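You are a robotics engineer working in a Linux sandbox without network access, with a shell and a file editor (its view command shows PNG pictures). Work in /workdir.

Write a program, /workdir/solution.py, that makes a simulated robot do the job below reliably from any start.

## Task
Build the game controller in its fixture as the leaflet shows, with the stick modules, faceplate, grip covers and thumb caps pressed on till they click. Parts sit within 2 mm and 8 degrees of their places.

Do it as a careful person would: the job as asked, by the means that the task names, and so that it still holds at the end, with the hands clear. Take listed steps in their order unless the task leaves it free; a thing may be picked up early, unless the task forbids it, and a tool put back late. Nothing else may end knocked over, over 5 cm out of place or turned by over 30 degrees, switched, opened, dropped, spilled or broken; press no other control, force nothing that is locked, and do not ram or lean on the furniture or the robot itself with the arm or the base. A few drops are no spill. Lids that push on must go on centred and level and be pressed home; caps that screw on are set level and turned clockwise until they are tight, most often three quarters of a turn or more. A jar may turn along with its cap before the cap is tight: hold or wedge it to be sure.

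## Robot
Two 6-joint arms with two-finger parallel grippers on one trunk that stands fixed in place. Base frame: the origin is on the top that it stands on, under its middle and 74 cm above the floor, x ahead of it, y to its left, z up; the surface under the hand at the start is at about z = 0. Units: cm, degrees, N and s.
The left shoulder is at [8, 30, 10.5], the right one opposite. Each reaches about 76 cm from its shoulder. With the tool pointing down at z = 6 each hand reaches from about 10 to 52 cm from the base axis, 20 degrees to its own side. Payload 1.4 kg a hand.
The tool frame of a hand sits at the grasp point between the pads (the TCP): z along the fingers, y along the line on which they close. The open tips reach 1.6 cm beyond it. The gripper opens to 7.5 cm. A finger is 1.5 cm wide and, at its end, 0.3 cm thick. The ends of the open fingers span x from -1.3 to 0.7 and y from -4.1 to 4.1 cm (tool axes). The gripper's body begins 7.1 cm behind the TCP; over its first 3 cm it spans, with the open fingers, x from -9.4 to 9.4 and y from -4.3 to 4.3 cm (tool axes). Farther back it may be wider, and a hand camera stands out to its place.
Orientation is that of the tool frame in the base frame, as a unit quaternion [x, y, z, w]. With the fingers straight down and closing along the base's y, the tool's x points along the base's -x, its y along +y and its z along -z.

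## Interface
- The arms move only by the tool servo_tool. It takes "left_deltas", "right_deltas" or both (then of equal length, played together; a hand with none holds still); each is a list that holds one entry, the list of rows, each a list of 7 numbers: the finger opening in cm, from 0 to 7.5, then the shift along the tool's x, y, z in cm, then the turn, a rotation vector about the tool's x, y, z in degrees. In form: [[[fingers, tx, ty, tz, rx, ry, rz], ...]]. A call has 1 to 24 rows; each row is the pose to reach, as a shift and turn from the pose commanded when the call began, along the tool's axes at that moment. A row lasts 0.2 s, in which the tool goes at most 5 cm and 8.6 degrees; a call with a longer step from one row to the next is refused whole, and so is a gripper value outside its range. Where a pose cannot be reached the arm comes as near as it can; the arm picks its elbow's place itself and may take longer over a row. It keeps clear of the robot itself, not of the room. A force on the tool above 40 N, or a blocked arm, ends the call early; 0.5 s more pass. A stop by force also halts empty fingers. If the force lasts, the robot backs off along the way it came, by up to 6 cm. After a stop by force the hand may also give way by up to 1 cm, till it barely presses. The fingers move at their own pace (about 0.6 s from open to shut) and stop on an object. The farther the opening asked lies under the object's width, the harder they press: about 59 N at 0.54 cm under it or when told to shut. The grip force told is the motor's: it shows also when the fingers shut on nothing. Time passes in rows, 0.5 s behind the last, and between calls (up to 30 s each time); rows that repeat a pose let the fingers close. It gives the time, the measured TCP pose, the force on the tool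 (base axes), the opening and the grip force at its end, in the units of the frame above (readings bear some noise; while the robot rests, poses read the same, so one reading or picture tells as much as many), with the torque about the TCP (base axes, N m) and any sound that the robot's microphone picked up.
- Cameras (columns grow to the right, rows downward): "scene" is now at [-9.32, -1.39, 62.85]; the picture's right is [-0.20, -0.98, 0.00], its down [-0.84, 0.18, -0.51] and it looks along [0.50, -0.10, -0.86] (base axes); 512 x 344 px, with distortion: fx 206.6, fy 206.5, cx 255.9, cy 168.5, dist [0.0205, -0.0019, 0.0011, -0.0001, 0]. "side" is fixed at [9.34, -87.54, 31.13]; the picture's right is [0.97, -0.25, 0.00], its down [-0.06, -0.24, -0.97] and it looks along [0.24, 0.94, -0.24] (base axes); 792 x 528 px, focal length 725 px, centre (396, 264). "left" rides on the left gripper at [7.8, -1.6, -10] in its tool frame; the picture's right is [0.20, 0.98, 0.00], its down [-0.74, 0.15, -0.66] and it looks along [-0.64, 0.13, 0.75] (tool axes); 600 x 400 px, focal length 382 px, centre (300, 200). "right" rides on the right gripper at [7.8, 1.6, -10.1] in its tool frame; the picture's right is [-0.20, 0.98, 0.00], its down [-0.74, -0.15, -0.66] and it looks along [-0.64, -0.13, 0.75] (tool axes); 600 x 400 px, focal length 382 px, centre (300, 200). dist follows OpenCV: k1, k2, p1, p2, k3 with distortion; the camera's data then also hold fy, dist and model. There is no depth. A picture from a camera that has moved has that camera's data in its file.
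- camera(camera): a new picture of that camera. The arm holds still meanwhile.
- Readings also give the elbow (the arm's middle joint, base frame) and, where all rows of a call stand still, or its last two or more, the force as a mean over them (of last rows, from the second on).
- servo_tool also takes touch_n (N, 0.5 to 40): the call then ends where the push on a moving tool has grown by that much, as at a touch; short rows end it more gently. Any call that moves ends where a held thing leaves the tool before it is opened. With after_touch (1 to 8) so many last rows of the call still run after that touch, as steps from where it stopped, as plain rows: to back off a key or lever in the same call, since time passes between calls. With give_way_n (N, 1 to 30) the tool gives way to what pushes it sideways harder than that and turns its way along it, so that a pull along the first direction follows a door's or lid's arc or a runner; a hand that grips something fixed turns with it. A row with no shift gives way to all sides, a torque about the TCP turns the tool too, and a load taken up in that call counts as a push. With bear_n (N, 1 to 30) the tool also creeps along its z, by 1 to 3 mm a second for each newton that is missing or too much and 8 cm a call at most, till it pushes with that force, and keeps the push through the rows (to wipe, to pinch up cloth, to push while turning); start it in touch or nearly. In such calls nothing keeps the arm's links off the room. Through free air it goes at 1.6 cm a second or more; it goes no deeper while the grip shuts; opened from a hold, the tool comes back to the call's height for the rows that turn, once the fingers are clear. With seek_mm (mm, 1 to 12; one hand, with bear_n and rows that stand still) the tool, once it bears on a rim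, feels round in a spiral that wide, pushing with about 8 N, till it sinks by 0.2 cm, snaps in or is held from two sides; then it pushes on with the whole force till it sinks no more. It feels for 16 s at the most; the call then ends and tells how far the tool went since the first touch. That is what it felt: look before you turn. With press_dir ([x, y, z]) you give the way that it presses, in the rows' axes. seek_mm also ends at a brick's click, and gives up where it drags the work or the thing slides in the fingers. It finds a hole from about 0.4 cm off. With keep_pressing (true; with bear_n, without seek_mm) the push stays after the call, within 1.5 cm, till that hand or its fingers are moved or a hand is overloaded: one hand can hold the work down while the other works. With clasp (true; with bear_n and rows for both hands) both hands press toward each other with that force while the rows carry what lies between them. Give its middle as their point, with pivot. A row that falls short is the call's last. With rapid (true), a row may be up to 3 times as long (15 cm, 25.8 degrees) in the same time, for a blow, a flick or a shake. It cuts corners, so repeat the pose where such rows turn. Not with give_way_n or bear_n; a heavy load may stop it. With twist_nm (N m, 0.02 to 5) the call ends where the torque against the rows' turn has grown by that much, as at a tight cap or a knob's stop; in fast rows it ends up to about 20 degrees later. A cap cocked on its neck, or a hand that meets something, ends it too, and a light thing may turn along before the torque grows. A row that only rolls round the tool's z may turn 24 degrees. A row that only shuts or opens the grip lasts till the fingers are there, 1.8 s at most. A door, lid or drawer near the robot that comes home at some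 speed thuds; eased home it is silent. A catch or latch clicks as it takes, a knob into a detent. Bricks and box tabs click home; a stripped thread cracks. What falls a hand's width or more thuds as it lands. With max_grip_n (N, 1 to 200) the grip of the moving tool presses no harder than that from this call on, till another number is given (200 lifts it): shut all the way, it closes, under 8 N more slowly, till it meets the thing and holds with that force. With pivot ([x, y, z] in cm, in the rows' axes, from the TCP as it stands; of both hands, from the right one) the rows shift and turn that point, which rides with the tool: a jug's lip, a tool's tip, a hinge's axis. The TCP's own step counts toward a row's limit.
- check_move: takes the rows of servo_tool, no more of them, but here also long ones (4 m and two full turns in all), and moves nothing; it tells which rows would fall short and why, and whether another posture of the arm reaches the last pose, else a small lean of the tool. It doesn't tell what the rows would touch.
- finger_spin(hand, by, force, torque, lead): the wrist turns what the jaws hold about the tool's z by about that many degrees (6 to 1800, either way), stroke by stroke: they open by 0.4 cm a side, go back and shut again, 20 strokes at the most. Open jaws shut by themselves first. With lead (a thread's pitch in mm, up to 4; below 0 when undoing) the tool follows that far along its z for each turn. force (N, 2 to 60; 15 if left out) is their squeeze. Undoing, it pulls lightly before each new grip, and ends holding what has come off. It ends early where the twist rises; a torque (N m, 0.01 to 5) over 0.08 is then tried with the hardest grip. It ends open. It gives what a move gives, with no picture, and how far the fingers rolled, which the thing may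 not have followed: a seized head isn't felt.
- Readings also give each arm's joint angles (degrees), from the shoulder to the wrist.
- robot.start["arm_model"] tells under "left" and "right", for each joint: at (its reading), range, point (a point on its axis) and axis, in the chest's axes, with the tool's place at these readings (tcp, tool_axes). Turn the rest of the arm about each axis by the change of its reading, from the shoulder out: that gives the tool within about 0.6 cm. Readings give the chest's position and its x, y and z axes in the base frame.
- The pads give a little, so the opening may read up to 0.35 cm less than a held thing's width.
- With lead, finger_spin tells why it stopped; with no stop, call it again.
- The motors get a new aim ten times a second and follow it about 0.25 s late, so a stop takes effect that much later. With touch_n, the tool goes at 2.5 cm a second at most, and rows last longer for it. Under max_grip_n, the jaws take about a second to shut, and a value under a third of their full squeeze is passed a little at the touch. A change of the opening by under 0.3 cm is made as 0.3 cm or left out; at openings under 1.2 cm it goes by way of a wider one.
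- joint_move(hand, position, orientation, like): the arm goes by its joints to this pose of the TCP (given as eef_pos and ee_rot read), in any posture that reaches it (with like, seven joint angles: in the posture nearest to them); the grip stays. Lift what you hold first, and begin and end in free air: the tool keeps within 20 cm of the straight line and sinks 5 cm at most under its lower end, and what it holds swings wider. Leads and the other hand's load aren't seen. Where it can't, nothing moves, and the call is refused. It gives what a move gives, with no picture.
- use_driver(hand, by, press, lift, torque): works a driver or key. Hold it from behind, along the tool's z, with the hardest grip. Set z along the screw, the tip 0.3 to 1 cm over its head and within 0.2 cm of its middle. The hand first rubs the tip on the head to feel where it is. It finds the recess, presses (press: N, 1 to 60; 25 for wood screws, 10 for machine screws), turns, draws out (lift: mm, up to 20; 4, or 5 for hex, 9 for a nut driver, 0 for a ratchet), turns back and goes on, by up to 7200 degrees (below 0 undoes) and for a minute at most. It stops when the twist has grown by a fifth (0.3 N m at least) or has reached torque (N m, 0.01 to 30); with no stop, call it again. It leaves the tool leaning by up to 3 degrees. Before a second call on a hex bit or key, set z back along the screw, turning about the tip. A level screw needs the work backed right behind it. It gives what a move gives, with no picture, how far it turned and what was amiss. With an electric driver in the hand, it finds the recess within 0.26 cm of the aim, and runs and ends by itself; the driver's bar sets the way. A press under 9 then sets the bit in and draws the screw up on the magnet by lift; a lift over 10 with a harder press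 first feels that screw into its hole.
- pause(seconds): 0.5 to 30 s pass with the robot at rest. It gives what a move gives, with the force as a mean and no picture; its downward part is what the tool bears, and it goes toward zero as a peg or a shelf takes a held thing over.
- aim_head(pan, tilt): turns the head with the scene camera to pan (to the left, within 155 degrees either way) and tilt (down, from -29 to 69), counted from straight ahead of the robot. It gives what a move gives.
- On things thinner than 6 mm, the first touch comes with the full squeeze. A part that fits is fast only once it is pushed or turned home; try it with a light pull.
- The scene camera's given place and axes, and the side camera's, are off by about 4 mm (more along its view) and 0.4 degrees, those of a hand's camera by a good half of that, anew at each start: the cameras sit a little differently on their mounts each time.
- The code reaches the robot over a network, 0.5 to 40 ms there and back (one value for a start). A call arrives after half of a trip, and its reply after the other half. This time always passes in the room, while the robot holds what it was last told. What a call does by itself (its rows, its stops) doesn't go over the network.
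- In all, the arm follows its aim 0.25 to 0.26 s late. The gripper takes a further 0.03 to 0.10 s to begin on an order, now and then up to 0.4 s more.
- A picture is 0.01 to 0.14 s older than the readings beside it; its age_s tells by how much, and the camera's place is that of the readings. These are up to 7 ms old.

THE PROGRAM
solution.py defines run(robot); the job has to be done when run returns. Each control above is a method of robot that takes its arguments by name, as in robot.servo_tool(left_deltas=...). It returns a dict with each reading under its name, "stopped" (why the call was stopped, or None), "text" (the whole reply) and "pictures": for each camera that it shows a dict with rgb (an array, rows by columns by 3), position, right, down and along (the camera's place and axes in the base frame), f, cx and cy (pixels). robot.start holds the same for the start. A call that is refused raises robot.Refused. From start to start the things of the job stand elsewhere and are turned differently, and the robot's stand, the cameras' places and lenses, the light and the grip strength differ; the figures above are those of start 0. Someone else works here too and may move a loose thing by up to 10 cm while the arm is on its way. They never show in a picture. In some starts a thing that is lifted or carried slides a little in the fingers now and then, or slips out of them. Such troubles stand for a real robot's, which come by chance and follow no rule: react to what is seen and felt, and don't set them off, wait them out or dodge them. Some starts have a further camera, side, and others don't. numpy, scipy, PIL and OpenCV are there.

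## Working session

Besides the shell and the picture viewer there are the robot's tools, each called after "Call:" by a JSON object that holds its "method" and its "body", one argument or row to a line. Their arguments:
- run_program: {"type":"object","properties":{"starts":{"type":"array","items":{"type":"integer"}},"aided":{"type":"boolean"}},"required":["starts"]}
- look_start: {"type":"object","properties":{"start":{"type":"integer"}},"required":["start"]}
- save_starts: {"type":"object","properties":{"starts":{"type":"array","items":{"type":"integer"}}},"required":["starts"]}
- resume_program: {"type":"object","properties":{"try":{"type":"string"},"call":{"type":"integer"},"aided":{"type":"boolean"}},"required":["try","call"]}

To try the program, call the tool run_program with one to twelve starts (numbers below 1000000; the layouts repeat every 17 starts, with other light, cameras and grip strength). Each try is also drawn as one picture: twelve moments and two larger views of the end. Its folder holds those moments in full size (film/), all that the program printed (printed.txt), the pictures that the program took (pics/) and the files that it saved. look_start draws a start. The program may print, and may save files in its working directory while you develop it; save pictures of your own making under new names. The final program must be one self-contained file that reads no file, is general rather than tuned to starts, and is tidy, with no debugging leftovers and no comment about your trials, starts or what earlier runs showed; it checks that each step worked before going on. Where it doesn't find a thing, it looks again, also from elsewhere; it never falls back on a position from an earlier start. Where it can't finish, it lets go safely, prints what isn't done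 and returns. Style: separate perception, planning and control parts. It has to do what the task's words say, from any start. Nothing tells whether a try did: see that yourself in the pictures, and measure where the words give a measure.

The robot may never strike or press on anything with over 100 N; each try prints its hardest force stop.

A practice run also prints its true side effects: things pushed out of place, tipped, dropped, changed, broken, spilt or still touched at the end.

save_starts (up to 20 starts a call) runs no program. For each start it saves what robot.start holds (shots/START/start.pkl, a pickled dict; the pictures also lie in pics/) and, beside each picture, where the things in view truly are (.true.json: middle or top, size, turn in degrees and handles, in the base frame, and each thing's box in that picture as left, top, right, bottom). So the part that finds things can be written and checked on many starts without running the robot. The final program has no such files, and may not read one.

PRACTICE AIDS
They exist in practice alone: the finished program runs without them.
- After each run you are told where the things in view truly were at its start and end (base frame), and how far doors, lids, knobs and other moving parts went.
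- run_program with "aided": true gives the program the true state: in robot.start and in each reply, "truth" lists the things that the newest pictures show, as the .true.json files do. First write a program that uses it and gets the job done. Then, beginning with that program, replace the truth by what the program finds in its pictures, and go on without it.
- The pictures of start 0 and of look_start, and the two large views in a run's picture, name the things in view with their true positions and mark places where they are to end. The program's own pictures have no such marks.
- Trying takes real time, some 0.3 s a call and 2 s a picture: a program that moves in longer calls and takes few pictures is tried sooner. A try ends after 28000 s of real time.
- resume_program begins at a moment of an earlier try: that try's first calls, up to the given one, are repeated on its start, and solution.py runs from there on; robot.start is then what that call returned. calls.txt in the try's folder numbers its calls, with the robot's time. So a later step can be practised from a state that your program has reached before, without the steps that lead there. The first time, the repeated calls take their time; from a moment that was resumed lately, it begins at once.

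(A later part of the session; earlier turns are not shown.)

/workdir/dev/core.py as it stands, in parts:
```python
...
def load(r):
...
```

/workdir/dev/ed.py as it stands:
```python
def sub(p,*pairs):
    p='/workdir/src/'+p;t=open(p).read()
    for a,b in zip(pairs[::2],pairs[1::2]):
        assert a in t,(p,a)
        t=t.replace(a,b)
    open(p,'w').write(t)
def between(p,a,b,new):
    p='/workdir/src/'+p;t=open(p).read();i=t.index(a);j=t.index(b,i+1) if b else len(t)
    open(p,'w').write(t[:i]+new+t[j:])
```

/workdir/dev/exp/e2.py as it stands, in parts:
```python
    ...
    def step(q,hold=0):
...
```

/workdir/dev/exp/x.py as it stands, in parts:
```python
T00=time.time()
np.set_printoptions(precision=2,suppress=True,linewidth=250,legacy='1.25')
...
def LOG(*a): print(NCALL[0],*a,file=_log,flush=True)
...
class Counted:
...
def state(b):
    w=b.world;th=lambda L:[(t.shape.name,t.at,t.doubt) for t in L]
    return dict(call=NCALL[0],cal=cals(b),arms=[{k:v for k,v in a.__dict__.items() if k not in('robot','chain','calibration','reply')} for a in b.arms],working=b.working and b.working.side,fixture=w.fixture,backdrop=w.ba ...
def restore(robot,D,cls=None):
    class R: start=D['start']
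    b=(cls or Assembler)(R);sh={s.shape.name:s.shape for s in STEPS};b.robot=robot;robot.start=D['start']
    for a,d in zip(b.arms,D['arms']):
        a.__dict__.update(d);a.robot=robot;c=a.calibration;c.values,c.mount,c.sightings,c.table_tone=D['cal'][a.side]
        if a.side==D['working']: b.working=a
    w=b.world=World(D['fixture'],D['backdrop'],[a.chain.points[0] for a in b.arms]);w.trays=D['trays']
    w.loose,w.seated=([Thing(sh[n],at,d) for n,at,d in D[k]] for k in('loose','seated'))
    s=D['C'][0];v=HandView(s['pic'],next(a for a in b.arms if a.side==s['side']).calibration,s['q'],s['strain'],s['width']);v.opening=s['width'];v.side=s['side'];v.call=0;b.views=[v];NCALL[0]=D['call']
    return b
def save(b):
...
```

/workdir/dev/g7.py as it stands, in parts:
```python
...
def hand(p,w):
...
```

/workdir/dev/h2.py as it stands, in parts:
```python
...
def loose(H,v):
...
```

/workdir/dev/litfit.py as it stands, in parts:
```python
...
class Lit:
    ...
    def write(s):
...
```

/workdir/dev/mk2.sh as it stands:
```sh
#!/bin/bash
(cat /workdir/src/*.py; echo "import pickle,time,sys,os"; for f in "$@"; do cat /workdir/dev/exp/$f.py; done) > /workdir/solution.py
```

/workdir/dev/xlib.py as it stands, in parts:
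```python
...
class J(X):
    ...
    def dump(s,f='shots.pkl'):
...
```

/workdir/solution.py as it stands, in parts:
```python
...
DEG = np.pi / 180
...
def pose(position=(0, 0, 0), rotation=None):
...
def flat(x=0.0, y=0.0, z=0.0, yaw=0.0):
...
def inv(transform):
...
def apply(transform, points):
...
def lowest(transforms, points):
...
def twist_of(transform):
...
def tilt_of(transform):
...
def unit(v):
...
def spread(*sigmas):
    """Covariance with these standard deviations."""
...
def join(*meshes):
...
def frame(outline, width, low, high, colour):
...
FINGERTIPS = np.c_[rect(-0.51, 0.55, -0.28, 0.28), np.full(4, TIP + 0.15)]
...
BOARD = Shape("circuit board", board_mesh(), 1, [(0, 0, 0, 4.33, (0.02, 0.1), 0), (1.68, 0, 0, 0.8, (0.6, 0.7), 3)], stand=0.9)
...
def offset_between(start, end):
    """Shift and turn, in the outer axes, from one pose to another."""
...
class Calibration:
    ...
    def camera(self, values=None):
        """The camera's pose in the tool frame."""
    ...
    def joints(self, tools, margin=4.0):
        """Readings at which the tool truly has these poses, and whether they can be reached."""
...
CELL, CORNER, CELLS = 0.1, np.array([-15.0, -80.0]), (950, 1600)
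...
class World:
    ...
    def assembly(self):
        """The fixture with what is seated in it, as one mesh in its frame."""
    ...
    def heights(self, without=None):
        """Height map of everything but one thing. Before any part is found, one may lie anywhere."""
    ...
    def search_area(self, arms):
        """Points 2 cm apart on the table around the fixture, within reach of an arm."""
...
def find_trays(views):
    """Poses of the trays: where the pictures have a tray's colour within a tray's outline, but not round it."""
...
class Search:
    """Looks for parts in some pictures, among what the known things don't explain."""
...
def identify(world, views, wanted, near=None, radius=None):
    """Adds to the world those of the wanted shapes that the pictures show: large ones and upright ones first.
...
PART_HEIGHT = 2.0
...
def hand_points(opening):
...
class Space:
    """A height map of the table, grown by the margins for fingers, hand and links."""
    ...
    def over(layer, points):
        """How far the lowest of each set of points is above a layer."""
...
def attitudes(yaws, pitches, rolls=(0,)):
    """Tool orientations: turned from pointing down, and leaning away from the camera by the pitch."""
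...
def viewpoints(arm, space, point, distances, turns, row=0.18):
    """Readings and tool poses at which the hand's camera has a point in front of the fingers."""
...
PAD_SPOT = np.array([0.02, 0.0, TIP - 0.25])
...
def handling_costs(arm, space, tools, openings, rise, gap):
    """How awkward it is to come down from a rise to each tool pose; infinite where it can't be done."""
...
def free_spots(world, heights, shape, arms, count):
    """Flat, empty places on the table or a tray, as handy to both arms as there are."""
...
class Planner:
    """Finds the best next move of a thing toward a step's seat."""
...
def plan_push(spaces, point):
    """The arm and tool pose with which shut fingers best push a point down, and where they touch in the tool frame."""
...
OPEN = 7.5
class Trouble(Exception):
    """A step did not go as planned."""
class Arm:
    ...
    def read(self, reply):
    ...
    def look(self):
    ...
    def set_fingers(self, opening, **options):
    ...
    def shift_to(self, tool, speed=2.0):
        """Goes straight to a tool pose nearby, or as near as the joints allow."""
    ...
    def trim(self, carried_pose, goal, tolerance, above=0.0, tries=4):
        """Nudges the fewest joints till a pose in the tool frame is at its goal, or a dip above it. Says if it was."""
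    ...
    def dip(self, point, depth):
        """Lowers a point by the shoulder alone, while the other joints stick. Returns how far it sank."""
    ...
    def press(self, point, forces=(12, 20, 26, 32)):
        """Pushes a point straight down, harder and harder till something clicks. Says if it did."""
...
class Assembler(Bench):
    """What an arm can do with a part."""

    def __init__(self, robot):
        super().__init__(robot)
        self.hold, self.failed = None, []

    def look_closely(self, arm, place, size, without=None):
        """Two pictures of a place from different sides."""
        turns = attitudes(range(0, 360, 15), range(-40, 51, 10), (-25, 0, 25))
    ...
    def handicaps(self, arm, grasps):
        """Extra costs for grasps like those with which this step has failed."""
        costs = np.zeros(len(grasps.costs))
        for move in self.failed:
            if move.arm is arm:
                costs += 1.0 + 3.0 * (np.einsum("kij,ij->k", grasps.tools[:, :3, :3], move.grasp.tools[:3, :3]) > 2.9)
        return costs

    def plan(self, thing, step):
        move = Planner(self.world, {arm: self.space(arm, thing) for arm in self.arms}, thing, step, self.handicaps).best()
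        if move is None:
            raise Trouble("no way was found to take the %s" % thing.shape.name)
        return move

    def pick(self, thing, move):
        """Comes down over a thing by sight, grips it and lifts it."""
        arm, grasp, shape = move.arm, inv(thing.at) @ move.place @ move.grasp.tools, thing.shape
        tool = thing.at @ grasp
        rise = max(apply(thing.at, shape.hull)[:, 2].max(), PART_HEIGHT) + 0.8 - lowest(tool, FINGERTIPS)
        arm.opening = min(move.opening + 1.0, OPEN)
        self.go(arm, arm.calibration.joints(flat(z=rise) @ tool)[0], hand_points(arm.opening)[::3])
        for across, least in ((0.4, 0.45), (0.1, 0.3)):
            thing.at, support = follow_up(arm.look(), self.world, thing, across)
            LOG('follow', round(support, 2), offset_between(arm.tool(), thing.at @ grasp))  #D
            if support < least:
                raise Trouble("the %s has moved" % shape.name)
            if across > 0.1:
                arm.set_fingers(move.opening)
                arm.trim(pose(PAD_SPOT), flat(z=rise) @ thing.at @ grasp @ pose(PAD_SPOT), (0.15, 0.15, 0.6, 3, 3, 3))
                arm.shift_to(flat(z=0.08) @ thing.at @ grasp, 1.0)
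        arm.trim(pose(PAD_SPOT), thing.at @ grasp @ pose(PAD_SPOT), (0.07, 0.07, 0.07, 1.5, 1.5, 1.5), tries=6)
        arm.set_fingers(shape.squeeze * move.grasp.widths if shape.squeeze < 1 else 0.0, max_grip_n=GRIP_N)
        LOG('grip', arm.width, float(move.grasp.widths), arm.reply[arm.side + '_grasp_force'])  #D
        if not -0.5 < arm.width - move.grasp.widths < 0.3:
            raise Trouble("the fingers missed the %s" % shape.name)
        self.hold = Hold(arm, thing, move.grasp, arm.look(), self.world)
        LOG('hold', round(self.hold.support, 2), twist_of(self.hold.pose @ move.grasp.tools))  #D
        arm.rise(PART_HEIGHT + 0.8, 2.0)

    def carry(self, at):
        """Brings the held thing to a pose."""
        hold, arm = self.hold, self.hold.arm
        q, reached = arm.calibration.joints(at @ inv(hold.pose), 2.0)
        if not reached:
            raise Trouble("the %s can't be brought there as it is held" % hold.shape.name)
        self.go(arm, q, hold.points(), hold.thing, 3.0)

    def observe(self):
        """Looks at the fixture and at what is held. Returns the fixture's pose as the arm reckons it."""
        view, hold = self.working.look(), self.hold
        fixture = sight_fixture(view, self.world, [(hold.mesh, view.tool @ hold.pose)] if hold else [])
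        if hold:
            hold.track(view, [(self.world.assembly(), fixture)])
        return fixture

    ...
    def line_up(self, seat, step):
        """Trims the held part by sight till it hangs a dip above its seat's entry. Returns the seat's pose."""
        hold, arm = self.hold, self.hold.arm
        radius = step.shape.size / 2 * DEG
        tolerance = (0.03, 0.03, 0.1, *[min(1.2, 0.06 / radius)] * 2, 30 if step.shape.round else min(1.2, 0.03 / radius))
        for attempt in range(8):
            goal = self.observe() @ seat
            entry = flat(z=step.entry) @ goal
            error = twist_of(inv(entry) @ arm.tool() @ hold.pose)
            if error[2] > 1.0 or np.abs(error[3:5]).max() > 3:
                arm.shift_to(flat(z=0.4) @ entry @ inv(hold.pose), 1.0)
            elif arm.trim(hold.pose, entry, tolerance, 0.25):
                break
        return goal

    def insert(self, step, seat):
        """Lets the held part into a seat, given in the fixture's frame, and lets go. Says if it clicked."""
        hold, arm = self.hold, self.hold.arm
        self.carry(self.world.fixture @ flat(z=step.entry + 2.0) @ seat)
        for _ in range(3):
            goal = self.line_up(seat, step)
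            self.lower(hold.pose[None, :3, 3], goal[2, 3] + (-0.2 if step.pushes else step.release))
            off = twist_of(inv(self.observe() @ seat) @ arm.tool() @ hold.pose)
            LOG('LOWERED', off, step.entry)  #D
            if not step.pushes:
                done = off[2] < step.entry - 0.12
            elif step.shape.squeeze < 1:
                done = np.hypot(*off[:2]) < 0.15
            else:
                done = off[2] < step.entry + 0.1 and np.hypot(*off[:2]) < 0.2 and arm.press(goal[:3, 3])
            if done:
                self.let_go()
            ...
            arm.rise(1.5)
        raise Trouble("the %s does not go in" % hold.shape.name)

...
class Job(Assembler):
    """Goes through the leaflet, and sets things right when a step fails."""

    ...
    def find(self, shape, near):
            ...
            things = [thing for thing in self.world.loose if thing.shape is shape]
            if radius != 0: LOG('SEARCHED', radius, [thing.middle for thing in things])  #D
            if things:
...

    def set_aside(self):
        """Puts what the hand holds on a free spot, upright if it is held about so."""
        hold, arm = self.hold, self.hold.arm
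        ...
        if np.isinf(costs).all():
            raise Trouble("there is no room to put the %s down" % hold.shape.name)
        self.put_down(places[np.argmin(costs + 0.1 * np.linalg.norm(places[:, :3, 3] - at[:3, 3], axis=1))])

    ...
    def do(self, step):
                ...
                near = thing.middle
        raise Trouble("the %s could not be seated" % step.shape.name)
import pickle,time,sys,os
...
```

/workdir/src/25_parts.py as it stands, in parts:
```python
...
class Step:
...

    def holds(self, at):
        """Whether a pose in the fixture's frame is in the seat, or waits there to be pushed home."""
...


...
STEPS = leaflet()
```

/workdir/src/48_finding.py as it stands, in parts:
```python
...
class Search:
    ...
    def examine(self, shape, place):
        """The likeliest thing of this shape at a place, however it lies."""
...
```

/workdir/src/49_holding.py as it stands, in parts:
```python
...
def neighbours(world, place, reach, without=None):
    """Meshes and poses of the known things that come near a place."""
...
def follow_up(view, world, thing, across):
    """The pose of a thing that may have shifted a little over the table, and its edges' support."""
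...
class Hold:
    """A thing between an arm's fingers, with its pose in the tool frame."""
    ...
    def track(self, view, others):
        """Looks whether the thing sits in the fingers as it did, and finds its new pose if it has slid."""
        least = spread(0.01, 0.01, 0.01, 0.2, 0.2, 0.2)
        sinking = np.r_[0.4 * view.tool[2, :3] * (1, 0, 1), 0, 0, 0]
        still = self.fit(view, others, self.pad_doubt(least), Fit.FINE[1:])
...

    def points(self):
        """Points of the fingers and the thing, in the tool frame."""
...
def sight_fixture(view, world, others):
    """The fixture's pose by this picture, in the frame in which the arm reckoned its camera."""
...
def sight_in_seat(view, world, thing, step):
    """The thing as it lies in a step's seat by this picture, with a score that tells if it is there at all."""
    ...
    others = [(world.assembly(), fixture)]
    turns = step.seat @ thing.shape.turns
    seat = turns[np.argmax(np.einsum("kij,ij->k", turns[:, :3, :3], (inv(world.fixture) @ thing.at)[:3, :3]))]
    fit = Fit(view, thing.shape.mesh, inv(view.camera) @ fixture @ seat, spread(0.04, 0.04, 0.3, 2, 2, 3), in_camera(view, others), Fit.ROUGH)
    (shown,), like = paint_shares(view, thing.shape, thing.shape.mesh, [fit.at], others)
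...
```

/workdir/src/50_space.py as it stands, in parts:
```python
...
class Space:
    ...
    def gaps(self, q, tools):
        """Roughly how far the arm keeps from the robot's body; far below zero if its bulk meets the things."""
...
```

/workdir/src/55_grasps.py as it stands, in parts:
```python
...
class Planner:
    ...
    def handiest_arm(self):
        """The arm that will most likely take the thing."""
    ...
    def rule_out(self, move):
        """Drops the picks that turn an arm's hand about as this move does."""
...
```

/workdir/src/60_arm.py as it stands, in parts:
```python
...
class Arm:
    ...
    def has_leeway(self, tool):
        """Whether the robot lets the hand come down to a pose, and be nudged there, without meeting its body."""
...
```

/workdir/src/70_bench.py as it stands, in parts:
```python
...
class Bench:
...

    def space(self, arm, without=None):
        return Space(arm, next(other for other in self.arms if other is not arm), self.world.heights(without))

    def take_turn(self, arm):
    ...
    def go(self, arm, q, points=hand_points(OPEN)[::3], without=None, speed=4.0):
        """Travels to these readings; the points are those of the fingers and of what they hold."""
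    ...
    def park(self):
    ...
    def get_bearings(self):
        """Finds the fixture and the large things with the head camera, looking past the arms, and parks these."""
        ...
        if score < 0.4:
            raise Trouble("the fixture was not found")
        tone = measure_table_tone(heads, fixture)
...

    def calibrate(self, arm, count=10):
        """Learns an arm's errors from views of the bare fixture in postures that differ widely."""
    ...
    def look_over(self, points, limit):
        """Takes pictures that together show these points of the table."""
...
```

```bash
cd /workdir; cat > src/80_skills.py <<'EOF'
# =====================================================================================
# Control, part 3: taking parts, putting them down and seating them
# =====================================================================================

GRIP_N = 30.0


class Assembler(Bench):
    """What an arm can do with a part."""

    def __init__(self, robot):
        super().__init__(robot)
        self.hold, self.tried = None, []

    def clicked(self):
        """Whether a click was heard since the present part was last taken."""
        return any(arm.clicks for arm in self.arms)

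    def forget_clicks(self):
        for arm in self.arms:
            arm.clicks = 0

    def in_seat(self, thing, step):
        return step.holds(inv(self.world.fixture) @ thing.at)

    def look_closely(self, arm, thing):
        """Up to two pictures of a thing from different sides."""
        place, turns = thing.middle, attitudes(range(0, 360, 15), range(-40, 51, 10), (-25, 0, 25))
        q, tools = viewpoints(arm, self.space(arm), place, np.array((13, 16, 20, 26, 33)) + 0.4 * thing.shape.size, turns, row=0.25)
        eyes = (tools @ arm.calibration.camera())[:, :3, 3] - place
        sides = unit(eyes)
        sights = place + np.linspace(0.06, 0.8, 30)[:, None] * eyes[:, None]
        hidden = Space.over((self.world.heights(thing), CELL), sights) < 0
        merit = -0.05 * np.linalg.norm(eyes, axis=1) - 3 * np.maximum(0.72 - sides[:, 2], 0) - 2 * hidden
        merit += self.chance.normal(0, 0.03, len(q))
        views = []
        for _ in range(min(10, len(q))):
            apart = [np.minimum(np.linalg.norm(sides - unit(view.camera[:3, 3] - place), axis=1), 0.7) for view in views]
            best = np.argmax(merit + 2 * sum(apart) - 0.004 * np.abs(q - arm.q).max(1))
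            merit[np.abs(q - q[best]).max(1) < 15] -= 10
            arm.opening = OPEN
            with suppress(Trouble):
                self.go(arm, q[best])
                views.append(arm.look())
            if len(views) == 2:
                break
        return views

    def inspect(self, thing, step, least):
        """Finds a thing's exact pose from close by. Says if it is there; if not, it is forgotten."""
        world, shape = self.world, thing.shape
        at_seat = np.linalg.norm(thing.middle - apply(world.fixture @ step.seat, shape.middle)) < 2.0
        arm = self.working if at_seat and self.working else self.planner(thing, step).handiest_arm()
        views = self.look_closely(arm, thing) or self.look_closely(self.other(arm), thing)
        found = Search(world, views, thing, thing.middle, 1.0).examine(shape, thing.middle)
        LOG('inspect', round(found.score, 2), found.middle - thing.middle, round(tilt_of(found.at), 1))  #D
        if at_seat and views:
            sights = [sight_in_seat(view, world, thing, step) for view in views]
            score = np.mean([sight.score * self.in_seat(sight, step) for sight in sights])
            if score > max(found.score - 0.1, 0.4):
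                found, least = max(sights, key=lambda sight: sight.score * self.in_seat(sight, step)), 0.4
        if found.score < least:
            world.loose.remove(thing)
            return False
        thing.at, thing.doubt = found.at, found.doubt
        return True

    def handicaps(self, arm, grasps):
        """Extra costs for grasps like those with which this step has failed."""
        costs = np.zeros(len(grasps.costs))
        for move in self.tried:
            if move.arm is arm:
                costs += 1.0 + 3.0 * (np.einsum("kij,ij->k", grasps.tools[:, :3, :3], move.grasp.tools[:3, :3]) > 2.9)
        return costs

    def planner(self, thing, step):
        return Planner(self.world, {arm: self.space(arm, thing) for arm in self.arms}, thing, step, self.handicaps)

    def plan(self, thing, step):
        """The best move toward the seat. Where the hand comes near the robot's body, the robot is asked too."""
        planner = self.planner(thing, step)
        for _ in range(25):
            move = planner.best()
            if move is None:
                break
            self.take_turn(move.arm)
            gap = planner.spaces[move.arm].gaps(move.arm.calibration.joints(move.tool)[0], move.tool)
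            LOG('MOVE', move.arm.side, round(move.cost, 1), thing.middle, 'pitch', round(np.arcsin(-move.tool[2, 0]) / DEG), 'gap', round(float(gap), 1), move.goal[:2, 3] if move.detour else '')  #D
            if gap > 4.5 or move.arm.has_leeway(move.tool):
                return move
            planner.rule_out(move)
        raise Trouble("no way was found to take the %s" % thing.shape.name)

    def pick(self, thing, move):
        """Comes down over a thing by sight, grips it and lifts it."""
        arm, grasp, shape = move.arm, inv(thing.at) @ move.tool, thing.shape
        rise = max(apply(thing.at, shape.hull)[:, 2].max(), PART_HEIGHT) + 0.8 - lowest(move.tool, FINGERTIPS)
        arm.opening = min(move.opening + 1.0, OPEN)
        self.go(arm, arm.calibration.joints(flat(z=rise) @ move.tool)[0], hand_points(arm.opening)[::3])
        for across, least in ((0.4, 0.45), (0.1, 0.3)):
            at, support = follow_up(arm.look(), self.world, thing, across)
            LOG('follow', round(support, 2), offset_between(arm.tool(), at @ grasp))  #D
            if support < least:
                raise Trouble("the %s is not seen where it was" % shape.name)
            thing.at = at
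            if across > 0.1:
                arm.set_fingers(move.opening)
                arm.trim(pose(PAD_SPOT), flat(z=rise) @ at @ grasp @ pose(PAD_SPOT), (0.15, 0.15, 0.6, 3, 3, 3))
                arm.shift_to(flat(z=0.08) @ at @ grasp, 1.0)
        arm.trim(pose(PAD_SPOT), at @ grasp @ pose(PAD_SPOT), (0.07, 0.07, 0.07, 1.5, 1.5, 1.5), tries=6)
        arm.set_fingers(shape.squeeze * move.grasp.widths if shape.squeeze < 1 else 0.0, max_grip_n=GRIP_N)
        LOG('grip', arm.width, float(move.grasp.widths), arm.reply[arm.side + '_grasp_force'])  #D
        hold = Hold(arm, thing, move.grasp, arm.look(), self.world)
        LOG('hold', round(hold.support, 2), twist_of(hold.pose @ move.grasp.tools))  #D
        if not -0.5 < arm.width - hold.width < 0.3 or hold.support < 0.35:
            raise Trouble("the fingers missed the %s" % shape.name)
        self.hold = hold
        self.forget_clicks()
        if shape.stand:
            self.world.stands.append((shape.mesh, at))
        arm.rise(PART_HEIGHT + 0.8, 2.0)

    def carry(self, at):
        """Brings the held thing to a pose."""
        hold, arm = self.hold, self.hold.arm
        q, reached = arm.calibration.joints(at @ inv(hold.pose), 2.0)
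        if not reached:
            raise Trouble("the %s can't be brought there as it is held" % hold.shape.name)
        self.go(arm, q, hold.points(), hold.thing, 3.0)

    def observe(self):
        """Looks at the fixture and at what is held. Returns the fixture's pose as the arm reckons it."""
        view, hold = self.working.look(), self.hold
        fixture = sight_fixture(view, self.world, [(hold.mesh, view.tool @ hold.pose)] if hold else [])
        if hold:
            hold.track(view, [(self.world.assembly(), fixture)])
        return fixture

    def let_go(self):
        hold, arm = self.hold, self.hold.arm
        hold.thing.at, self.hold = arm.tool() @ hold.pose, None
        arm.set_fingers(hold.width + 0.5)
        arm.rise(3.0)

    def lower(self, points, height):
        """Dips till the lowest of these points of the tool frame is at a height, or something is met."""
        arm = self.working
        for _ in range(8):
            left = lowest(arm.tool(), points) - height
            depth = np.clip(left, 0.35, 0.5)
            if left < 0.12 or arm.dip(apply(arm.tool(), points.mean(0)), depth) < 0.5 * depth:
                break

    def put_down(self, spot):
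        hold, arm = self.hold, self.hold.arm
        self.carry(flat(z=PART_HEIGHT + 0.8) @ spot)
        with suppress(Trouble):
            hold.track(arm.look(), neighbours(self.world, spot[:3, 3], hold.shape.size + 6, hold.thing))
        arm.shift_to(flat(z=0.4) @ spot @ inv(hold.pose), 1.0)
        self.lower(apply(hold.pose, hold.shape.hull), lowest(spot, hold.shape.hull) - 0.6)
        self.let_go()

    def line_up(self, seat, step):
        """Trims the held part by sight till it hangs a dip above its seat's entry. Returns the seat's pose."""
        hold, arm = self.hold, self.hold.arm
        radius = step.shape.size / 2 * DEG
        tolerance = (0.03, 0.03, 0.16, *[min(1.2, 0.06 / radius)] * 2, 30 if step.shape.round else min(1.2, 0.03 / radius))
        for _ in range(8):
            goal = self.observe() @ seat
            entry = flat(z=step.entry) @ goal
            error = twist_of(inv(entry) @ arm.tool() @ hold.pose)
            if error[2] > 1.0 or np.abs(error[3:5]).max() > 3:
                arm.shift_to(flat(z=0.4) @ entry @ inv(hold.pose), 1.0)
            elif arm.trim(hold.pose, entry, tolerance, 0.3):
                break
        return goal

    def insert(self, step, seat):
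        """Lets the held part into a seat, given in the fixture's frame, and lets go. A firm part that clicks is pressed first."""
        hold, arm = self.hold, self.hold.arm
        self.carry(self.world.fixture @ flat(z=step.entry + 2.0) @ seat)
        for _ in range(3):
            goal = self.line_up(seat, step)
            self.lower(hold.pose[None, :3, 3], goal[2, 3] + (-0.2 if step.pushes else step.release))
            off = twist_of(inv(self.observe() @ seat) @ arm.tool() @ hold.pose)
            LOG('LOWERED', off, step.entry)  #D
            across, height = np.hypot(*off[:2]), off[2] - step.entry
            if not step.pushes:
                done = across < 0.2 and height < -0.12
            elif step.shape.squeeze < 1:
                done = across < 0.15 or self.clicked()
            else:
                done = self.clicked() or across < 0.2 and height < 0.1 and arm.press(goal[:3, 3])
            if done:
                return self.let_go()
            arm.rise(1.5)
        raise Trouble("the %s does not go in" % hold.shape.name)

    def check(self, thing, step):
        """Says if a thing that the hand has just left is plainly seen in its seat."""
        self.working.set_fingers(OPEN)
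        sight = sight_in_seat(self.working.look(), self.world, thing, step)
        if sight.score < 0.5 or not self.in_seat(sight, step):
            return False
        thing.at, thing.doubt = sight.at, sight.doubt
        return True

    def push_home(self, thing, step):
        """Pushes a part that lies in its seat with shut fingers, till it clicks."""
        for point in step.pushes:
            point = apply(inv(self.world.fixture) @ thing.at, point)
            push = plan_push({arm: self.space(arm) for arm in self.arms}, apply(self.world.fixture, point))
            if push is None or self.clicked():
                continue
            arm, tool, touch = push
            arm.opening = 3.0
            self.go(arm, arm.calibration.joints(flat(z=2.0) @ tool)[0], hand_points(arm.opening)[::3])
            goal = pose(apply(self.observe(), point), tool[:3, :3])
            arm.set_fingers(0.0, max_grip_n=GRIP_N)
            arm.shift_to(flat(z=0.5) @ goal @ pose(-touch), 1.0)
            arm.trim(pose(touch), goal, (0.06, 0.06, 0.15, 5, 5, 5), 0.35, 8)
            self.lower(touch[None], goal[2, 3] - 0.8)
            LOG('PUSH', apply(arm.tool(), touch) - goal[:3, 3])  #D
            if not self.clicked():
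                arm.press(goal[:3, 3])
            LOG('PUSHED', self.clicked(), apply(arm.tool(), touch) - goal[:3, 3])  #D
            arm.rise(3.0)

    def set_aside(self):
        """Puts what the hand holds on a free spot, upright if it is held about so."""
        hold, arm = self.hold, self.hold.arm
        arm.rise(1.5)
        at = arm.tool() @ hold.pose
        lying = hold.shape.rests[0] if tilt_of(at) < 30 else pose(rotation=at[:3, :3])
        lying = flat(z=-lowest(lying, hold.shape.hull)) @ lying
        spots = free_spots(self.world, self.world.heights(hold.thing), hold.shape, [arm], 8)
        places = np.array([flat(*spot, yaw) @ lying for spot in spots for yaw in range(0, 360, 30)]).reshape(-1, 4, 4)
        costs = handling_costs(arm, self.space(arm, hold.thing), flat(z=0.3) @ places @ inv(hold.pose), hold.width + 0.5, 3.0, 0.0)
        if np.isinf(costs).all():
            raise Trouble("there is no room to put the %s down" % hold.shape.name)
        costs += 0.1 * np.linalg.norm(places[:, :3, 3] - at[:3, 3], axis=1) + self.chance.normal(0, 0.3, len(costs))
        self.put_down(places[costs.argmin()])

    def free_hand(self):
        """After a trouble: sets down whatever the working hand still holds, and clears the hand."""
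        arm = self.working
        for _ in range(3):
            if self.hold and not arm.lost and not self.clicked():
                with suppress(Trouble):
                    self.set_aside()
        if self.hold:
            self.hold.thing.at = arm.tool() @ self.hold.pose
            self.world.loose.remove(self.hold.thing)
            self.hold = None
        if arm:
            with suppress(Trouble):
                arm.set_fingers(max(arm.opening, arm.width + 0.5))
                arm.rise(3.0)
EOF
cat > src/90_job.py <<'EOF'
# =====================================================================================
# The job
# =====================================================================================

MISHAPS = (Trouble, ValueError, IndexError, cv2.error)


class Job(Assembler):
    """Goes through the leaflet, and sets things right when a step fails."""

    def prepare(self):
        self.get_bearings()
        for arm in self.arms:
            self.calibrate(arm)
        views = self.look_over(self.world.search_area(self.arms), 24)
        self.survey = views  #D
        self.world.trays = find_trays(views)
        identify(self.world, views, self.missing())
        LOG('missing', [shape.name for shape in self.missing()])  #D

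    def missing(self):
        """The shapes of the parts whose places are not known."""
        shapes = [step.shape for step in STEPS]
        for thing in self.world.loose + self.world.seated:
            if thing.shape in shapes:
                shapes.remove(thing.shape)
        return shapes

    def search(self, shape, last, radius, afresh):
        """Looks for a shape round where it last was, or with no radius for all that is missing, everywhere."""
        area, self.world.hints = self.world.search_area(self.arms), []
        if radius:
            near = last.middle
            views = self.look_over(area[np.linalg.norm(area[:, :2] - near[:2], axis=1) < radius], radius // 2)
            identify(self.world, views, [shape], near, radius)
        else:
            views = self.look_over(area, 24)
            if afresh:
                self.world.loose.clear()
            identify(self.world, views, self.missing())
        LOG('SEARCHED', radius, [thing.middle for thing in self.world.loose if thing.shape is shape], [(thing.middle, round(thing.score, 2)) for thing in self.world.hints if thing.shape is shape])  #D

    def find(self, step, last):
        """A loose part for a step, seen from close by. The one last worked on comes before its twin."""
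        world, shape = self.world, step.shape
        if last in world.loose and self.inspect(last, step, 0.5):
            return last
        twins = list(world.loose)
        for level, radius in enumerate((13, 25, None, None) if last else (0, None, None)):
            if radius != 0:
                self.search(shape, last, radius, level == (3 if last else 2))
            least = 0.5 if radius is not None else 0.45
            hints = sorted((hint for hint in world.hints if hint.shape is shape), key=lambda hint: -hint.score)
            things = [thing for thing in world.loose if thing.shape is shape and (thing not in twins or radius is None)]
            for thing in things:
                if self.inspect(thing, step, least):
                    return thing
            for hint in islice((hint for hint in hints if not any(overlap(hint, other) for other in world.loose)), 3):
                world.loose.append(hint)
                if self.inspect(hint, step, least):
                    return hint
        return None

    def advance(self, thing, step, retake):
        """Takes a thing one move nearer to its seat. Says if it lies there, and then pushes it home if it is to click."""
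        if retake or not self.in_seat(thing, step):
            move = self.plan(thing, step)
            self.tried.append(move)
            self.pick(thing, move)
            if move.detour:
                self.put_down(move.goal)
                self.tried.pop()
                return False
            self.insert(step, inv(self.world.fixture) @ move.goal)
            if not (step.pushes and self.clicked() or self.check(thing, step)):
                return False
        self.push_home(thing, step)
        return True

    def do(self, step):
        """Seats a step's part, looking anew after each move that did not get it there."""
        world, self.tried, retake = self.world, [], False
        self.forget_clicks()
        thing = next((thing for thing in world.loose if thing.shape is step.shape), None)
        for _ in range(12):
            try:
                thing = self.find(step, thing)
                if thing is None:
                    break
                in_seat = self.advance(thing, step, retake)
            except MISHAPS as mishap:
                LOG('MISHAP', traceback.format_exc() if not isinstance(mishap, Trouble) else '')  #D
                print("Starting again on the %s: %s" % (step.shape.name, mishap))
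                self.free_hand()
                in_seat = False
            retake = in_seat and bool(step.pushes) and not self.clicked()
            if in_seat and not retake:
                thing.at = world.fixture @ step.nearest_seat(inv(world.fixture) @ thing.at)
                world.loose.remove(thing)
                world.seated.append(thing)
                return
        raise Trouble("the %s %s" % (step.shape.name, "could not be seated" if thing else "was not found"))


def run(robot):
    job, left = Job(robot), list(STEPS)
    try:
        job.prepare()
        while left:
            job.do(left[0])
            left.pop(0)
        print("Done: all parts are seated.")
    except MISHAPS as mishap:
        print("Stopped, as %s. Not done: %s." % (mishap, ", ".join(step.shape.name for step in left)))
    if job.working:
        with suppress(Trouble):
            job.park()
EOF
cd dev; cat > /tmp/e.py <<'EOF'
from ed import *
sub('25_parts.py','''    def holds(self, at):''','''    def nearest_seat(self, at):
        """Of the seat's turns that look alike, the one nearest to a pose in the fixture's frame."""
        seats = self.seat @ self.shape.turns
        return seats[np.argmax(np.einsum("kij,ij->k", seats[:, :3, :3], at[:3, :3]))]

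    def holds(self, at):''')
sub('49_holding.py','''    turns = step.seat @ thing.shape.turns
    seat = turns[np.argmax(np.einsum("kij,ij->k", turns[:, :3, :3], (inv(world.fixture) @ thing.at)[:3, :3]))]
''','''    seat = step.nearest_seat(inv(world.fixture) @ thing.at)
''','''        least = spread(0.01, 0.01, 0.01, 0.2, 0.2, 0.2)
''','''        if self.arm.width < self.width - 0.6:
            self.arm.lost = True
            raise Trouble("the %s is no longer in the fingers" % self.shape.name)
        least = spread(0.01, 0.01, 0.01, 0.2, 0.2, 0.2)
''')
sub('70_bench.py','''    def space(self, arm, without=None):
        return Space(arm, next(other for other in self.arms if other is not arm), self.world.heights(without))
''','''    def other(self, arm):
        return self.arms[arm is self.arms[0]]

    def space(self, arm, without=None):
        return Space(arm, self.other(arm), self.world.heights(without))
''')
EOF
python3 /tmp/e.py 2>&1 || PYTHONPATH=. python3 /tmp/e.py
cat > build.py <<'EOF'
import glob,re,sys
t='\n\n'.join(open(f).read() for f in sorted(glob.glob('/workdir/src/*.py')))
t=''.join(l for l in t.splitlines(True) if not l.rstrip().endswith('#D'))
open(sys.argv[1] if len(sys.argv)>1 else '/workdir/solution.py','w').write(t)
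EOF
python3 build.py /tmp/final.py; python3 -m pyflakes /tmp/final.py 2>&1 | head; cd /tmp; python3 -c "import final"
```

```text
Traceback (most recent call last):
  File "/tmp/e.py", line 1, in <module>
    from ed import *
ModuleNotFoundError: No module named 'ed'
python3.13: No module named pyflakes
```

```bash
cd /workdir/dev; cat > /tmp/e2.py <<'EOF'
p='/workdir/dev/exp/x.py';t=open(p).read()
t=t.replace("T00=time.time()","import traceback\nT00=time.time()")
t=t.replace("trays=w.trays,loose","trays=w.trays,stands=[at for _,at in w.stands],loose")
t=t.replace("w.trays=D['trays']","w.trays=D['trays'];w.stands=[(BOARD.mesh,at) for at in D.get('stands',[])]")
open(p,'w').write(t)
EOF
python3 /tmp/e2.py
cat > exp/e14.py <<'EOF'
_print=print
def print(*a,**k):
    if k: return _print(*a,**k)
    LOG('PRINT',*a)
def run(robot):
    robot=Counted(robot);k0=0;RESUME=None
    #RESUME
    if RESUME:
        r,k0=RESUME;b=restore(robot,pickle.load(open(f'/workdir/runs/{r}/state{k0}.pkl','rb')),Job)
    else: b=Job(robot)
    k=-1
    try:
        if not RESUME: b.prepare()
        for k,st in list(enumerate(STEPS))[k0:]:
            pickle.dump(state(b),open(f'state{k}.pkl','wb'));LOG('=====',k,st.shape.name)
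            b.do(st)
        _print('done')
    except MISHAPS as t:
        _print(k,t);LOG(traceback.format_exc())
    finally:
        try: b.working and b.park()
        except Trouble: _print('unparked')
        save(b);_print(round(time.time()-T00))
EOF
./mk2.sh x e14; cd /tmp && python3 -c "
import importlib.util as u
s=u.spec_from_file_location('s','/workdir/solution.py');m=u.module_from_spec(s);s.loader.exec_module(m);print('ok')"; grep -n "near" /workdir/dev/core.py | head -3
```

```text
ok
```

Call:
{"method": "run_program", "body": {
  "starts": [35,39]
}}

```text
start 35: the program ran to its end; ended at 727 s after 673 calls; force stops 0; side effects: none; picture: runs/024_start35/film.png
truly, at the start (base frame, cm): battery pack middle [31.5, 25.4, 0.5], turned -9.0 degrees; main circuit board middle [41.6, 7.2, 1.8], turned -90.0 degrees; rumble motor middle [43.3, 24.6, 0.7], turned -119.0 degrees; shoulder button middle [29.4, -27.0, 0.8], turned 164.0 degrees; rumble motor middle [22.6, 20.6, 0.7], turned -63.0 degrees; shoulder button middle [18.2, -16.1, 0.8], turned -61.0 degrees; yellow face button middle [43.7, -20.2, 0.9], turned -153.0 degrees; red face button middle [19.1, -51.0, 0.9], turned -50.0 degrees; blue face button middle [39.2, -9.9, 0.9], turned -2.0 degrees; green face button middle [20.1, -34.9, 0.9], turned -14.0 degrees; direction pad middle [42.8, -13.9, 1.0], turned -152.0 degrees; centre button middle [52.6, -40.7, 0.8], turned 52.0 degrees; white faceplate middle [40.9, -39.2, 1.5], turned -90.0 degrees; orange stick module middle [33.7, 15.3, 1.5], turned 81.0 degrees; orange thumb cap middle [48.2, -39.8, 0.9], turned -54.0 degrees; left grip cover middle [18.1, 13.1, 1.0], turned -125.0 degrees
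truly, at the end (base frame, cm): battery pack middle [32.7, -16.0, 2.0], turned -90.0 degrees; main circuit board middle [41.6, 7.2, 1.8], turned -90.0 degrees; rumble motor middle [28.7, -9.5, 2.9], turned -90.0 degrees; shoulder button middle [36.2, -20.0, 2.8], turned -90.0 degrees; rumble motor middle [28.7, -22.5, 2.9], turned -90.0 degrees; shoulder button middle [36.2, -12.0, 2.8], turned -90.0 degrees; yellow face button middle [43.7, -20.2, 0.9], turned -153.0 degrees; red face button middle [19.1, -51.0, 0.9], turned -50.0 degrees; blue face button middle [39.2, -9.9, 0.9], turned -2.0 degrees; green face button middle [20.1, -34.9, 0.9], turned -14.0 degrees; direction pad middle [42.8, -13.9, 1.0], turned -152.0 degrees; centre button middle [52.6, -40.7, 0.8], turned 52.0 degrees; white faceplate middle [40.9, -39.2, 1.5], turned -90.0 degrees; orange stick module middle [33.7, 15.3, 1.5], turned 81.0 degrees; orange thumb cap middle [48.2, -39.8, 0.9], turned -54.0 degrees; left grip cover middle [18.1, 13.1, 1.0], turned -125.0 degrees
5 the circuit board could not be seated
330

start 39: the program ran to its end; ended at 603 s after 657 calls; force stops 0; side effects: none; picture: runs/024_start39/film.png
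truly, at the start (base frame, cm): battery pack middle [49.4, -25.3, 0.5], turned 113.0 degrees; main circuit board middle [44.8, 6.1, 1.8], turned -92.0 degrees; rumble motor middle [37.6, 18.5, 0.7], turned -53.0 degrees; shoulder button middle [34.9, 11.6, 1.2], turned 33.0 degrees; rumble motor middle [20.5, -3.4, 0.7], turned -122.0 degrees; shoulder button middle [17.8, -33.5, 0.8], turned -23.0 degrees; yellow face button middle [42.5, -18.0, 0.9], turned -119.0 degrees; red face button middle [37.8, -49.9, 1.3], turned -11.0 degrees; blue face button middle [50.7, -45.6, 1.3], turned -109.0 degrees; green face button middle [45.8, -37.0, 1.3], turned 159.0 degrees; direction pad middle [20.9, -41.0, 1.0], turned -149.0 degrees; centre button middle [50.3, -18.9, 0.8], turned 131.0 degrees; white faceplate middle [16.5, -16.3, 1.1], turned 65.0 degrees; orange stick module middle [15.4, 1.1, 1.1], turned -41.0 degrees; orange thumb cap middle [39.1, -40.6, 1.3], turned 91.0 degrees; left grip cover middle [16.8, 13.4, 1.0], turned 172.0 degrees
truly, at the end (base frame, cm): battery pack middle [32.7, -16.0, 2.0], turned 90.0 degrees; main circuit board middle [44.8, 6.1, 1.8], turned -92.0 degrees; rumble motor middle [28.7, -22.5, 2.9], turned -90.0 degrees; shoulder button middle [36.2, -20.0, 2.8], turned -90.0 degrees; rumble motor middle [28.7, -9.5, 2.9], turned -90.0 degrees; shoulder button middle [36.2, -12.0, 2.8], turned -90.0 degrees; yellow face button middle [42.5, -18.0, 0.9], turned -119.0 degrees; red face button middle [37.8, -49.9, 1.3], turned -11.0 degrees; blue face button middle [50.7, -45.6, 1.3], turned -109.0 degrees; green face button middle [45.8, -37.0, 1.3], turned 159.0 degrees; direction pad middle [20.9, -41.0, 1.0], turned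 -149.0 degrees; centre button middle [50.3, -18.9, 0.8], turned 131.0 degrees; white faceplate middle [16.5, -16.3, 1.1], turned 65.0 degrees; orange stick module middle [15.4, 1.1, 1.1], turned -41.0 degrees; orange thumb cap middle [39.1, -40.6, 1.3], turned 91.0 degrees; left grip cover middle [16.8, 13.4, 1.0], turned 172.0 degrees
5 the circuit board could not be seated
294
```

```bash
cd /workdir/runs; for r in 024_start35 024_start39; do echo "## $r"; sed -n '/===== 5/,$p' $r/log.txt | grep -v trim | cut -c1-200 | head -30; done
```

```text
## 024_start35
573 ===== 5 circuit board
574   >> every row is in reach
576   >> every row is in reach
579   >> every row is in reach
581 inspect 0.78 [-0.04  0.05 -0.07] 0.4
581 TROUBLE no way was found to take the circuit board
581 MISHAP 
581 PRINT Starting again on the circuit board: no way was found to take the circuit board
584   >> every row is in reach
587   >> every row is in reach
589 inspect 0.82 [-0.07 -0.07  0.03] 0.5
589 TROUBLE no way was found to take the circuit board
589 MISHAP 
589 PRINT Starting again on the circuit board: no way was found to take the circuit board
592   >> every row is in reach
595   >> every row is in reach
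597 inspect 0.74 [ 0.1   0.1  -0.01] 0.5
597 TROUBLE no way was found to take the circuit board
597 MISHAP 
597 PRINT Starting again on the circuit board: no way was found to take the circuit board
600   >> every row is in reach
603   >> every row is in reach
605 inspect 0.84 [-0.05 -0.04  0.01] 0.2
605 TROUBLE no way was found to take the circuit board
605 MISHAP 
605 PRINT Starting again on the circuit board: no way was found to take the circuit board
608   >> every row is in reach
611   >> every row is in reach
613 inspect 0.79 [ 0.01 -0.04  0.01] 0.2
613 TROUBLE no way was found to take the circuit board
## 024_start39
557 ===== 5 circuit board
558   >> every row is in reach
560   >> every row is in reach
563   >> every row is in reach
565 inspect 0.8 [ 0.09 -0.02 -0.12] 0.3
565 TROUBLE no way was found to take the circuit board
565 MISHAP 
565 PRINT Starting again on the circuit board: no way was found to take the circuit board
568   >> every row is in reach
571   >> every row is in reach
573 inspect 0.81 [ 0.03  0.09 -0.01] 0.3
573 TROUBLE no way was found to take the circuit board
573 MISHAP 
573 PRINT Starting again on the circuit board: no way was found to take the circuit board
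576   >> every row is in reach
579   >> every row is in reach
581 inspect 0.8 [-0.01 -0.04 -0.01] 0.3
581 TROUBLE no way was found to take the circuit board
581 MISHAP 
581 PRINT Starting again on the circuit board: no way was found to take the circuit board
584   >> every row is in reach
587   >> every row is in reach
589 inspect 0.8 [-0.03 -0.04 -0.01] 0.3
589 TROUBLE no way was found to take the circuit board
589 MISHAP 
589 PRINT Starting again on the circuit board: no way was found to take the circuit board
592   >> every row is in reach
595   >> every row is in reach
597 inspect 0.81 [-0.01 -0.01  0.02] 0.4
597 TROUBLE no way was found to take the circuit board
```

```bash
cd /workdir/dev; cat core.py; cat > p5.py <<'EOF'
import sys,pickle,os
os.chdir('/tmp')
exec(open('/workdir/solution.py').read())
r,k=sys.argv[1],int(sys.argv[2])
D=pickle.load(open(f'/workdir/runs/{r}/state{k}.pkl','rb'))
class R: pass
b=restore(R(),D,Job);st=STEPS[k]
th=next(t for t in b.world.loose if t.shape is st.shape)
p=b.planner(th,st)
for a in b.arms: _print(a.side,'picks',np.isfinite(p.picks[a][0]).sum(),p.picks[a][0].min(),'seat',np.isfinite(p.seatings[a]).sum(),p.seatings[a].min(),'both',(p.picks[a][0].min(0)+p.seatings[a].min(0)).min())
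_print(th.at)
EOF
python3 p5.py 024_start35 5; python3 p5.py 024_start39 5
```

```text
import glob,pickle,sys,os,time,json
for _f in sorted(glob.glob('/workdir/src/*.py')):
    exec(compile(open(_f).read(),_f,'exec'))
np.set_printoptions(precision=3,suppress=True,linewidth=200,legacy="1.25")
LOG=SHOW=lambda *a:None
from mont import mont
def camT(p): return pose(p['position'],Rotation.from_matrix(np.array([p['right'],p['down'],p['along']]).T).as_matrix())
def meas(r,h): return pose(r[h+'_eef_pos'],Rotation.from_quat(r[h+'_ee_rot']).as_matrix())
def overlay(view,E,at,zoom=2,box=None,gain=200,gamma=.7,size=None):
    if box is None: box=(0,0,view.width,view.height)
    x0,y0,x1,y1=box
    if size: zoom=size/max(x1-x0,y1-y0)
    M=np.array([[zoom,0,-(x0-.5)*zoom-.5],[0,zoom,-(y0-.5)*zoom-.5]])
    im=cv2.warpAffine(view.rgb[...,::-1].copy(),M,(int((x1-x0)*zoom),int((y1-y0)*zoom)),flags=cv2.INTER_CUBIC)
    im=(255*np.clip(im/gain,0,1)**gamma).astype(np.uint8)
    for e,a in zip(E,at):
        if not len(e.edge): continue
        p=view.project(apply(a,e.points))@M[:,:2].T+M[:,2]
        w=e.residuals(a,1.5)[1]/np.maximum(e.weight,1e-6) if hasattr(e,'found') else np.ones(len(p))
        for q,ww in zip(p,w): cv2.circle(im,tuple(int(v) for v in q*8),8,(0,255,0) if ww>.35 else (0,0,255),-1,cv2.LINE_AA,3)
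    return im[::-1,::-1].copy()
def loadrun(r):
    D=pickle.load(open(f'/workdir/runs/{r}/D2.pkl','rb'))
    class R: start=D['start']
    D['arms']={h:Arm(R,h) for h in('left','right')}
    for h,a in D['arms'].items(): a.calibration.values,a.calibration.mount,a.calibration.sightings=D['cal'][h]
    return D
def hv(D,s):
    return HandView(s['pic'],D['arms'][s['side']].calibration,s['q'],s['strain'],s['width'])

def load(r):
    D=pickle.load(open(f'/workdir/runs/{r}/D.pkl','rb'))
    class R: start=D['start']
    b=Bench(R);D['arms']={a.side:a for a in b.arms}
    for h,a in D['arms'].items(): c=a.calibration;c.values,c.mount,c.sightings,c.table_tone=D['cal'][h]
    b.world=World(D['fixture'],D['backdrop'],[a.chain.points[0] for a in b.arms]);b.D=D
    b.V=[hv(D,s) for s in D['S']];b.views=[hv(D,s) for s in D['C']]
    return b
def mosaic(V,cell=.2,z=.4,box=(0,70,-75,75)):
    x,y=np.mgrid[box[0]:box[1]:cell,box[2]:box[3]:cell];P=np.dstack([x,y,0*x+z]);o=np.zeros(x.shape+(3,),np.uint8);best=np.zeros(x.shape)
    for v in V:
        c,ok=v.sample(v.rgb,P);d=v.camera[:3,3]-P;q=ok*d[...,2]/(d**2).sum(-1);k=q>best;o[k]=c[k][:,::-1];best[k]=q[k]
    return o
def crops(V,things,n=3,size=150):
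    o=[]
    for th in things:
        for v in best_views(V,apply(th.at,th.shape.hull),n):
            seen=inv(v.camera)@th.at;f=Fit(v,th.shape.mesh,seen,carried_doubt(inv(seen),CAMERA_DOUBT));c=v.project(apply(seen,th.shape.middle));r=.9*th.shape.size*v.f/seen[2,3]+6
            o.append(overlay(v,[f.edges],[f.at],box=(c[0]-r,c[1]-r,c[0]+r,c[1]+r),size=size))
    return o
left picks 52 0.008955030770647356 seat 0 inf both inf
right picks 12 1.9141756230248874 seat 9 1.4259996795654304 both inf
[[ 1.    0.   -0.01 41.47]
 [-0.    1.    0.01  7.44]
 [ 0.01 -0.01  1.    1.29]
 [ 0.    0.    0.    1.  ]]
left picks 54 0.3270494438016778 seat 0 inf both inf
right picks 6 3.680388539360821 seat 9 1.4259996795654304 both inf
[[ 1.    0.03 -0.   44.55]
 [-0.03  1.    0.01  5.83]
 [ 0.   -0.01  1.    1.33]
 [ 0.    0.    0.    1.  ]]
```

```bash
cd /workdir/dev; cat >> p5.py <<'EOF'
G=p.grasps
def desc(k):
    t=G.tools[k];pad=apply(t,PAD_SPOT)
    return f"pad{pad} z{t[:3,2]} y{t[:3,1]} w{G.widths[k]}"
a=b.arms[1]
for k in range(len(G.costs)):
    c,s=p.picks[a][0][:,k].min(),p.seatings[a][:,k].min()
    if np.isfinite(c) or np.isfinite(s): _print(k,desc(k),round(c,1),round(s,1))
EOF
python3 p5.py 024_start35 5; for s in $(seq 0 16); do python3 - <<EOF
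import json,glob
f=glob.glob('/workdir/shots/$s/**/*scene*.true.json',recursive=True)
d=json.load(open(f[0]));d=d if isinstance(d,list) else d.get('things',d)
print($s,[(t['name'][:7],t.get('middle') or t.get('top'),t.get('turn')) for t in d if 'board' in t['name'] or 'fixture' in t['name']])
EOF
done
```

```text
left picks 52 0.008955030770647356 seat 0 inf both inf
right picks 12 1.9141756230248874 seat 9 1.4259996795654304 both inf
[[ 1.    0.   -0.01 41.47]
 [-0.    1.    0.01  7.44]
 [ 0.01 -0.01  1.    1.29]
 [ 0.    0.    0.    1.  ]]
168 pad[0.   0.   0.02] z[ 0.    0.34 -0.94] y[-1.  0.  0.] w4.33 1.9 inf
169 pad[-0.   -0.28 -0.08] z[ 0.    0.34 -0.94] y[-1.  0.  0.] w4.33 1.9 inf
170 pad[0.   0.28 0.12] z[ 0.    0.34 -0.94] y[-1.  0.  0.] w4.33 1.9 inf
171 pad[0.   0.   0.02] z[ 0.    0.5  -0.87] y[-1.  0.  0.] w4.33 3.7 inf
172 pad[-0.   -0.26 -0.13] z[ 0.    0.5  -0.87] y[-1.  0.  0.] w4.33 4.0 inf
173 pad[0.   0.26 0.17] z[ 0.    0.5  -0.87] y[-1.  0.  0.] w4.33 3.6 inf
268 pad[-0.    0.3   0.15] z[-0.    0.17 -0.98] y[1. 0. 0.] w4.33 inf 3.4
270 pad[0.  0.  0.1] z[ 0.  0. -1.] y[1. 0. 0.] w4.33 inf 4.1
271 pad[-0.   0.3  0.1] z[ 0.  0. -1.] y[1. 0. 0.] w4.33 inf 5.1
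272 pad[ 0.  -0.3  0.1] z[ 0.  0. -1.] y[1. 0. 0.] w4.33 inf 4.8
376 pad[-0.   -0.3   0.15] z[-0.   -0.17 -0.98] y[-1.  0.  0.] w4.33 inf 2.3
378 pad[0.  0.  0.1] z[ 0.  0. -1.] y[-1.  0.  0.] w4.33 inf 1.4
379 pad[-0.  -0.3  0.1] z[ 0.  0. -1.] y[-1.  0.  0.] w4.33 inf 2.3
380 pad[0.  0.3 0.1] z[ 0.  0. -1.] y[-1.  0.  0.] w4.33 inf 2.3
383 pad[0.   0.3  0.15] z[ 0.    0.17 -0.98] y[-1.  0.  0.] w4.33 inf 3.5
384 pad[0.  0.  0.1] z[ 0.    0.34 -0.94] y[-1.  0.  0.] w4.33 1.9 inf
385 pad[-0.   -0.28 -0.  ] z[ 0.    0.34 -0.94] y[-1.  0.  0.] w4.33 1.9 inf
386 pad[0.   0.28 0.2 ] z[ 0.    0.34 -0.94] y[-1.  0.  0.] w4.33 1.9 inf
387 pad[0.  0.  0.1] z[ 0.    0.5  -0.87] y[-1.  0.  0.] w4.33 3.6 inf
388 pad[-0.   -0.26 -0.05] z[ 0.    0.5  -0.87] y[-1.  0.  0.] w4.33 3.7 inf
389 pad[0.   0.26 0.25] z[ 0.    0.5  -0.87] y[-1.  0.  0.] w4.33 3.6 inf
0 [('main ci', None, None)]
1 [('main ci', None, None)]
2 [('main ci', None, None)]
3 [('main ci', None, None)]
4 [('main ci', None, None)]
5 [('main ci', None, None)]
6 [('main ci', None, None)]
7 [('main ci', None, None)]
8 [('main ci', None, None)]
9 [('main ci', None, None)]
10 [('main ci', None, None)]
11 [('main ci', None, None)]
12 [('main ci', None, None)]
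13 [('main ci', None, None)]
14 [('main ci', None, None)]
15 [('main ci', None, None)]
16 [('main ci', None, None)]
```

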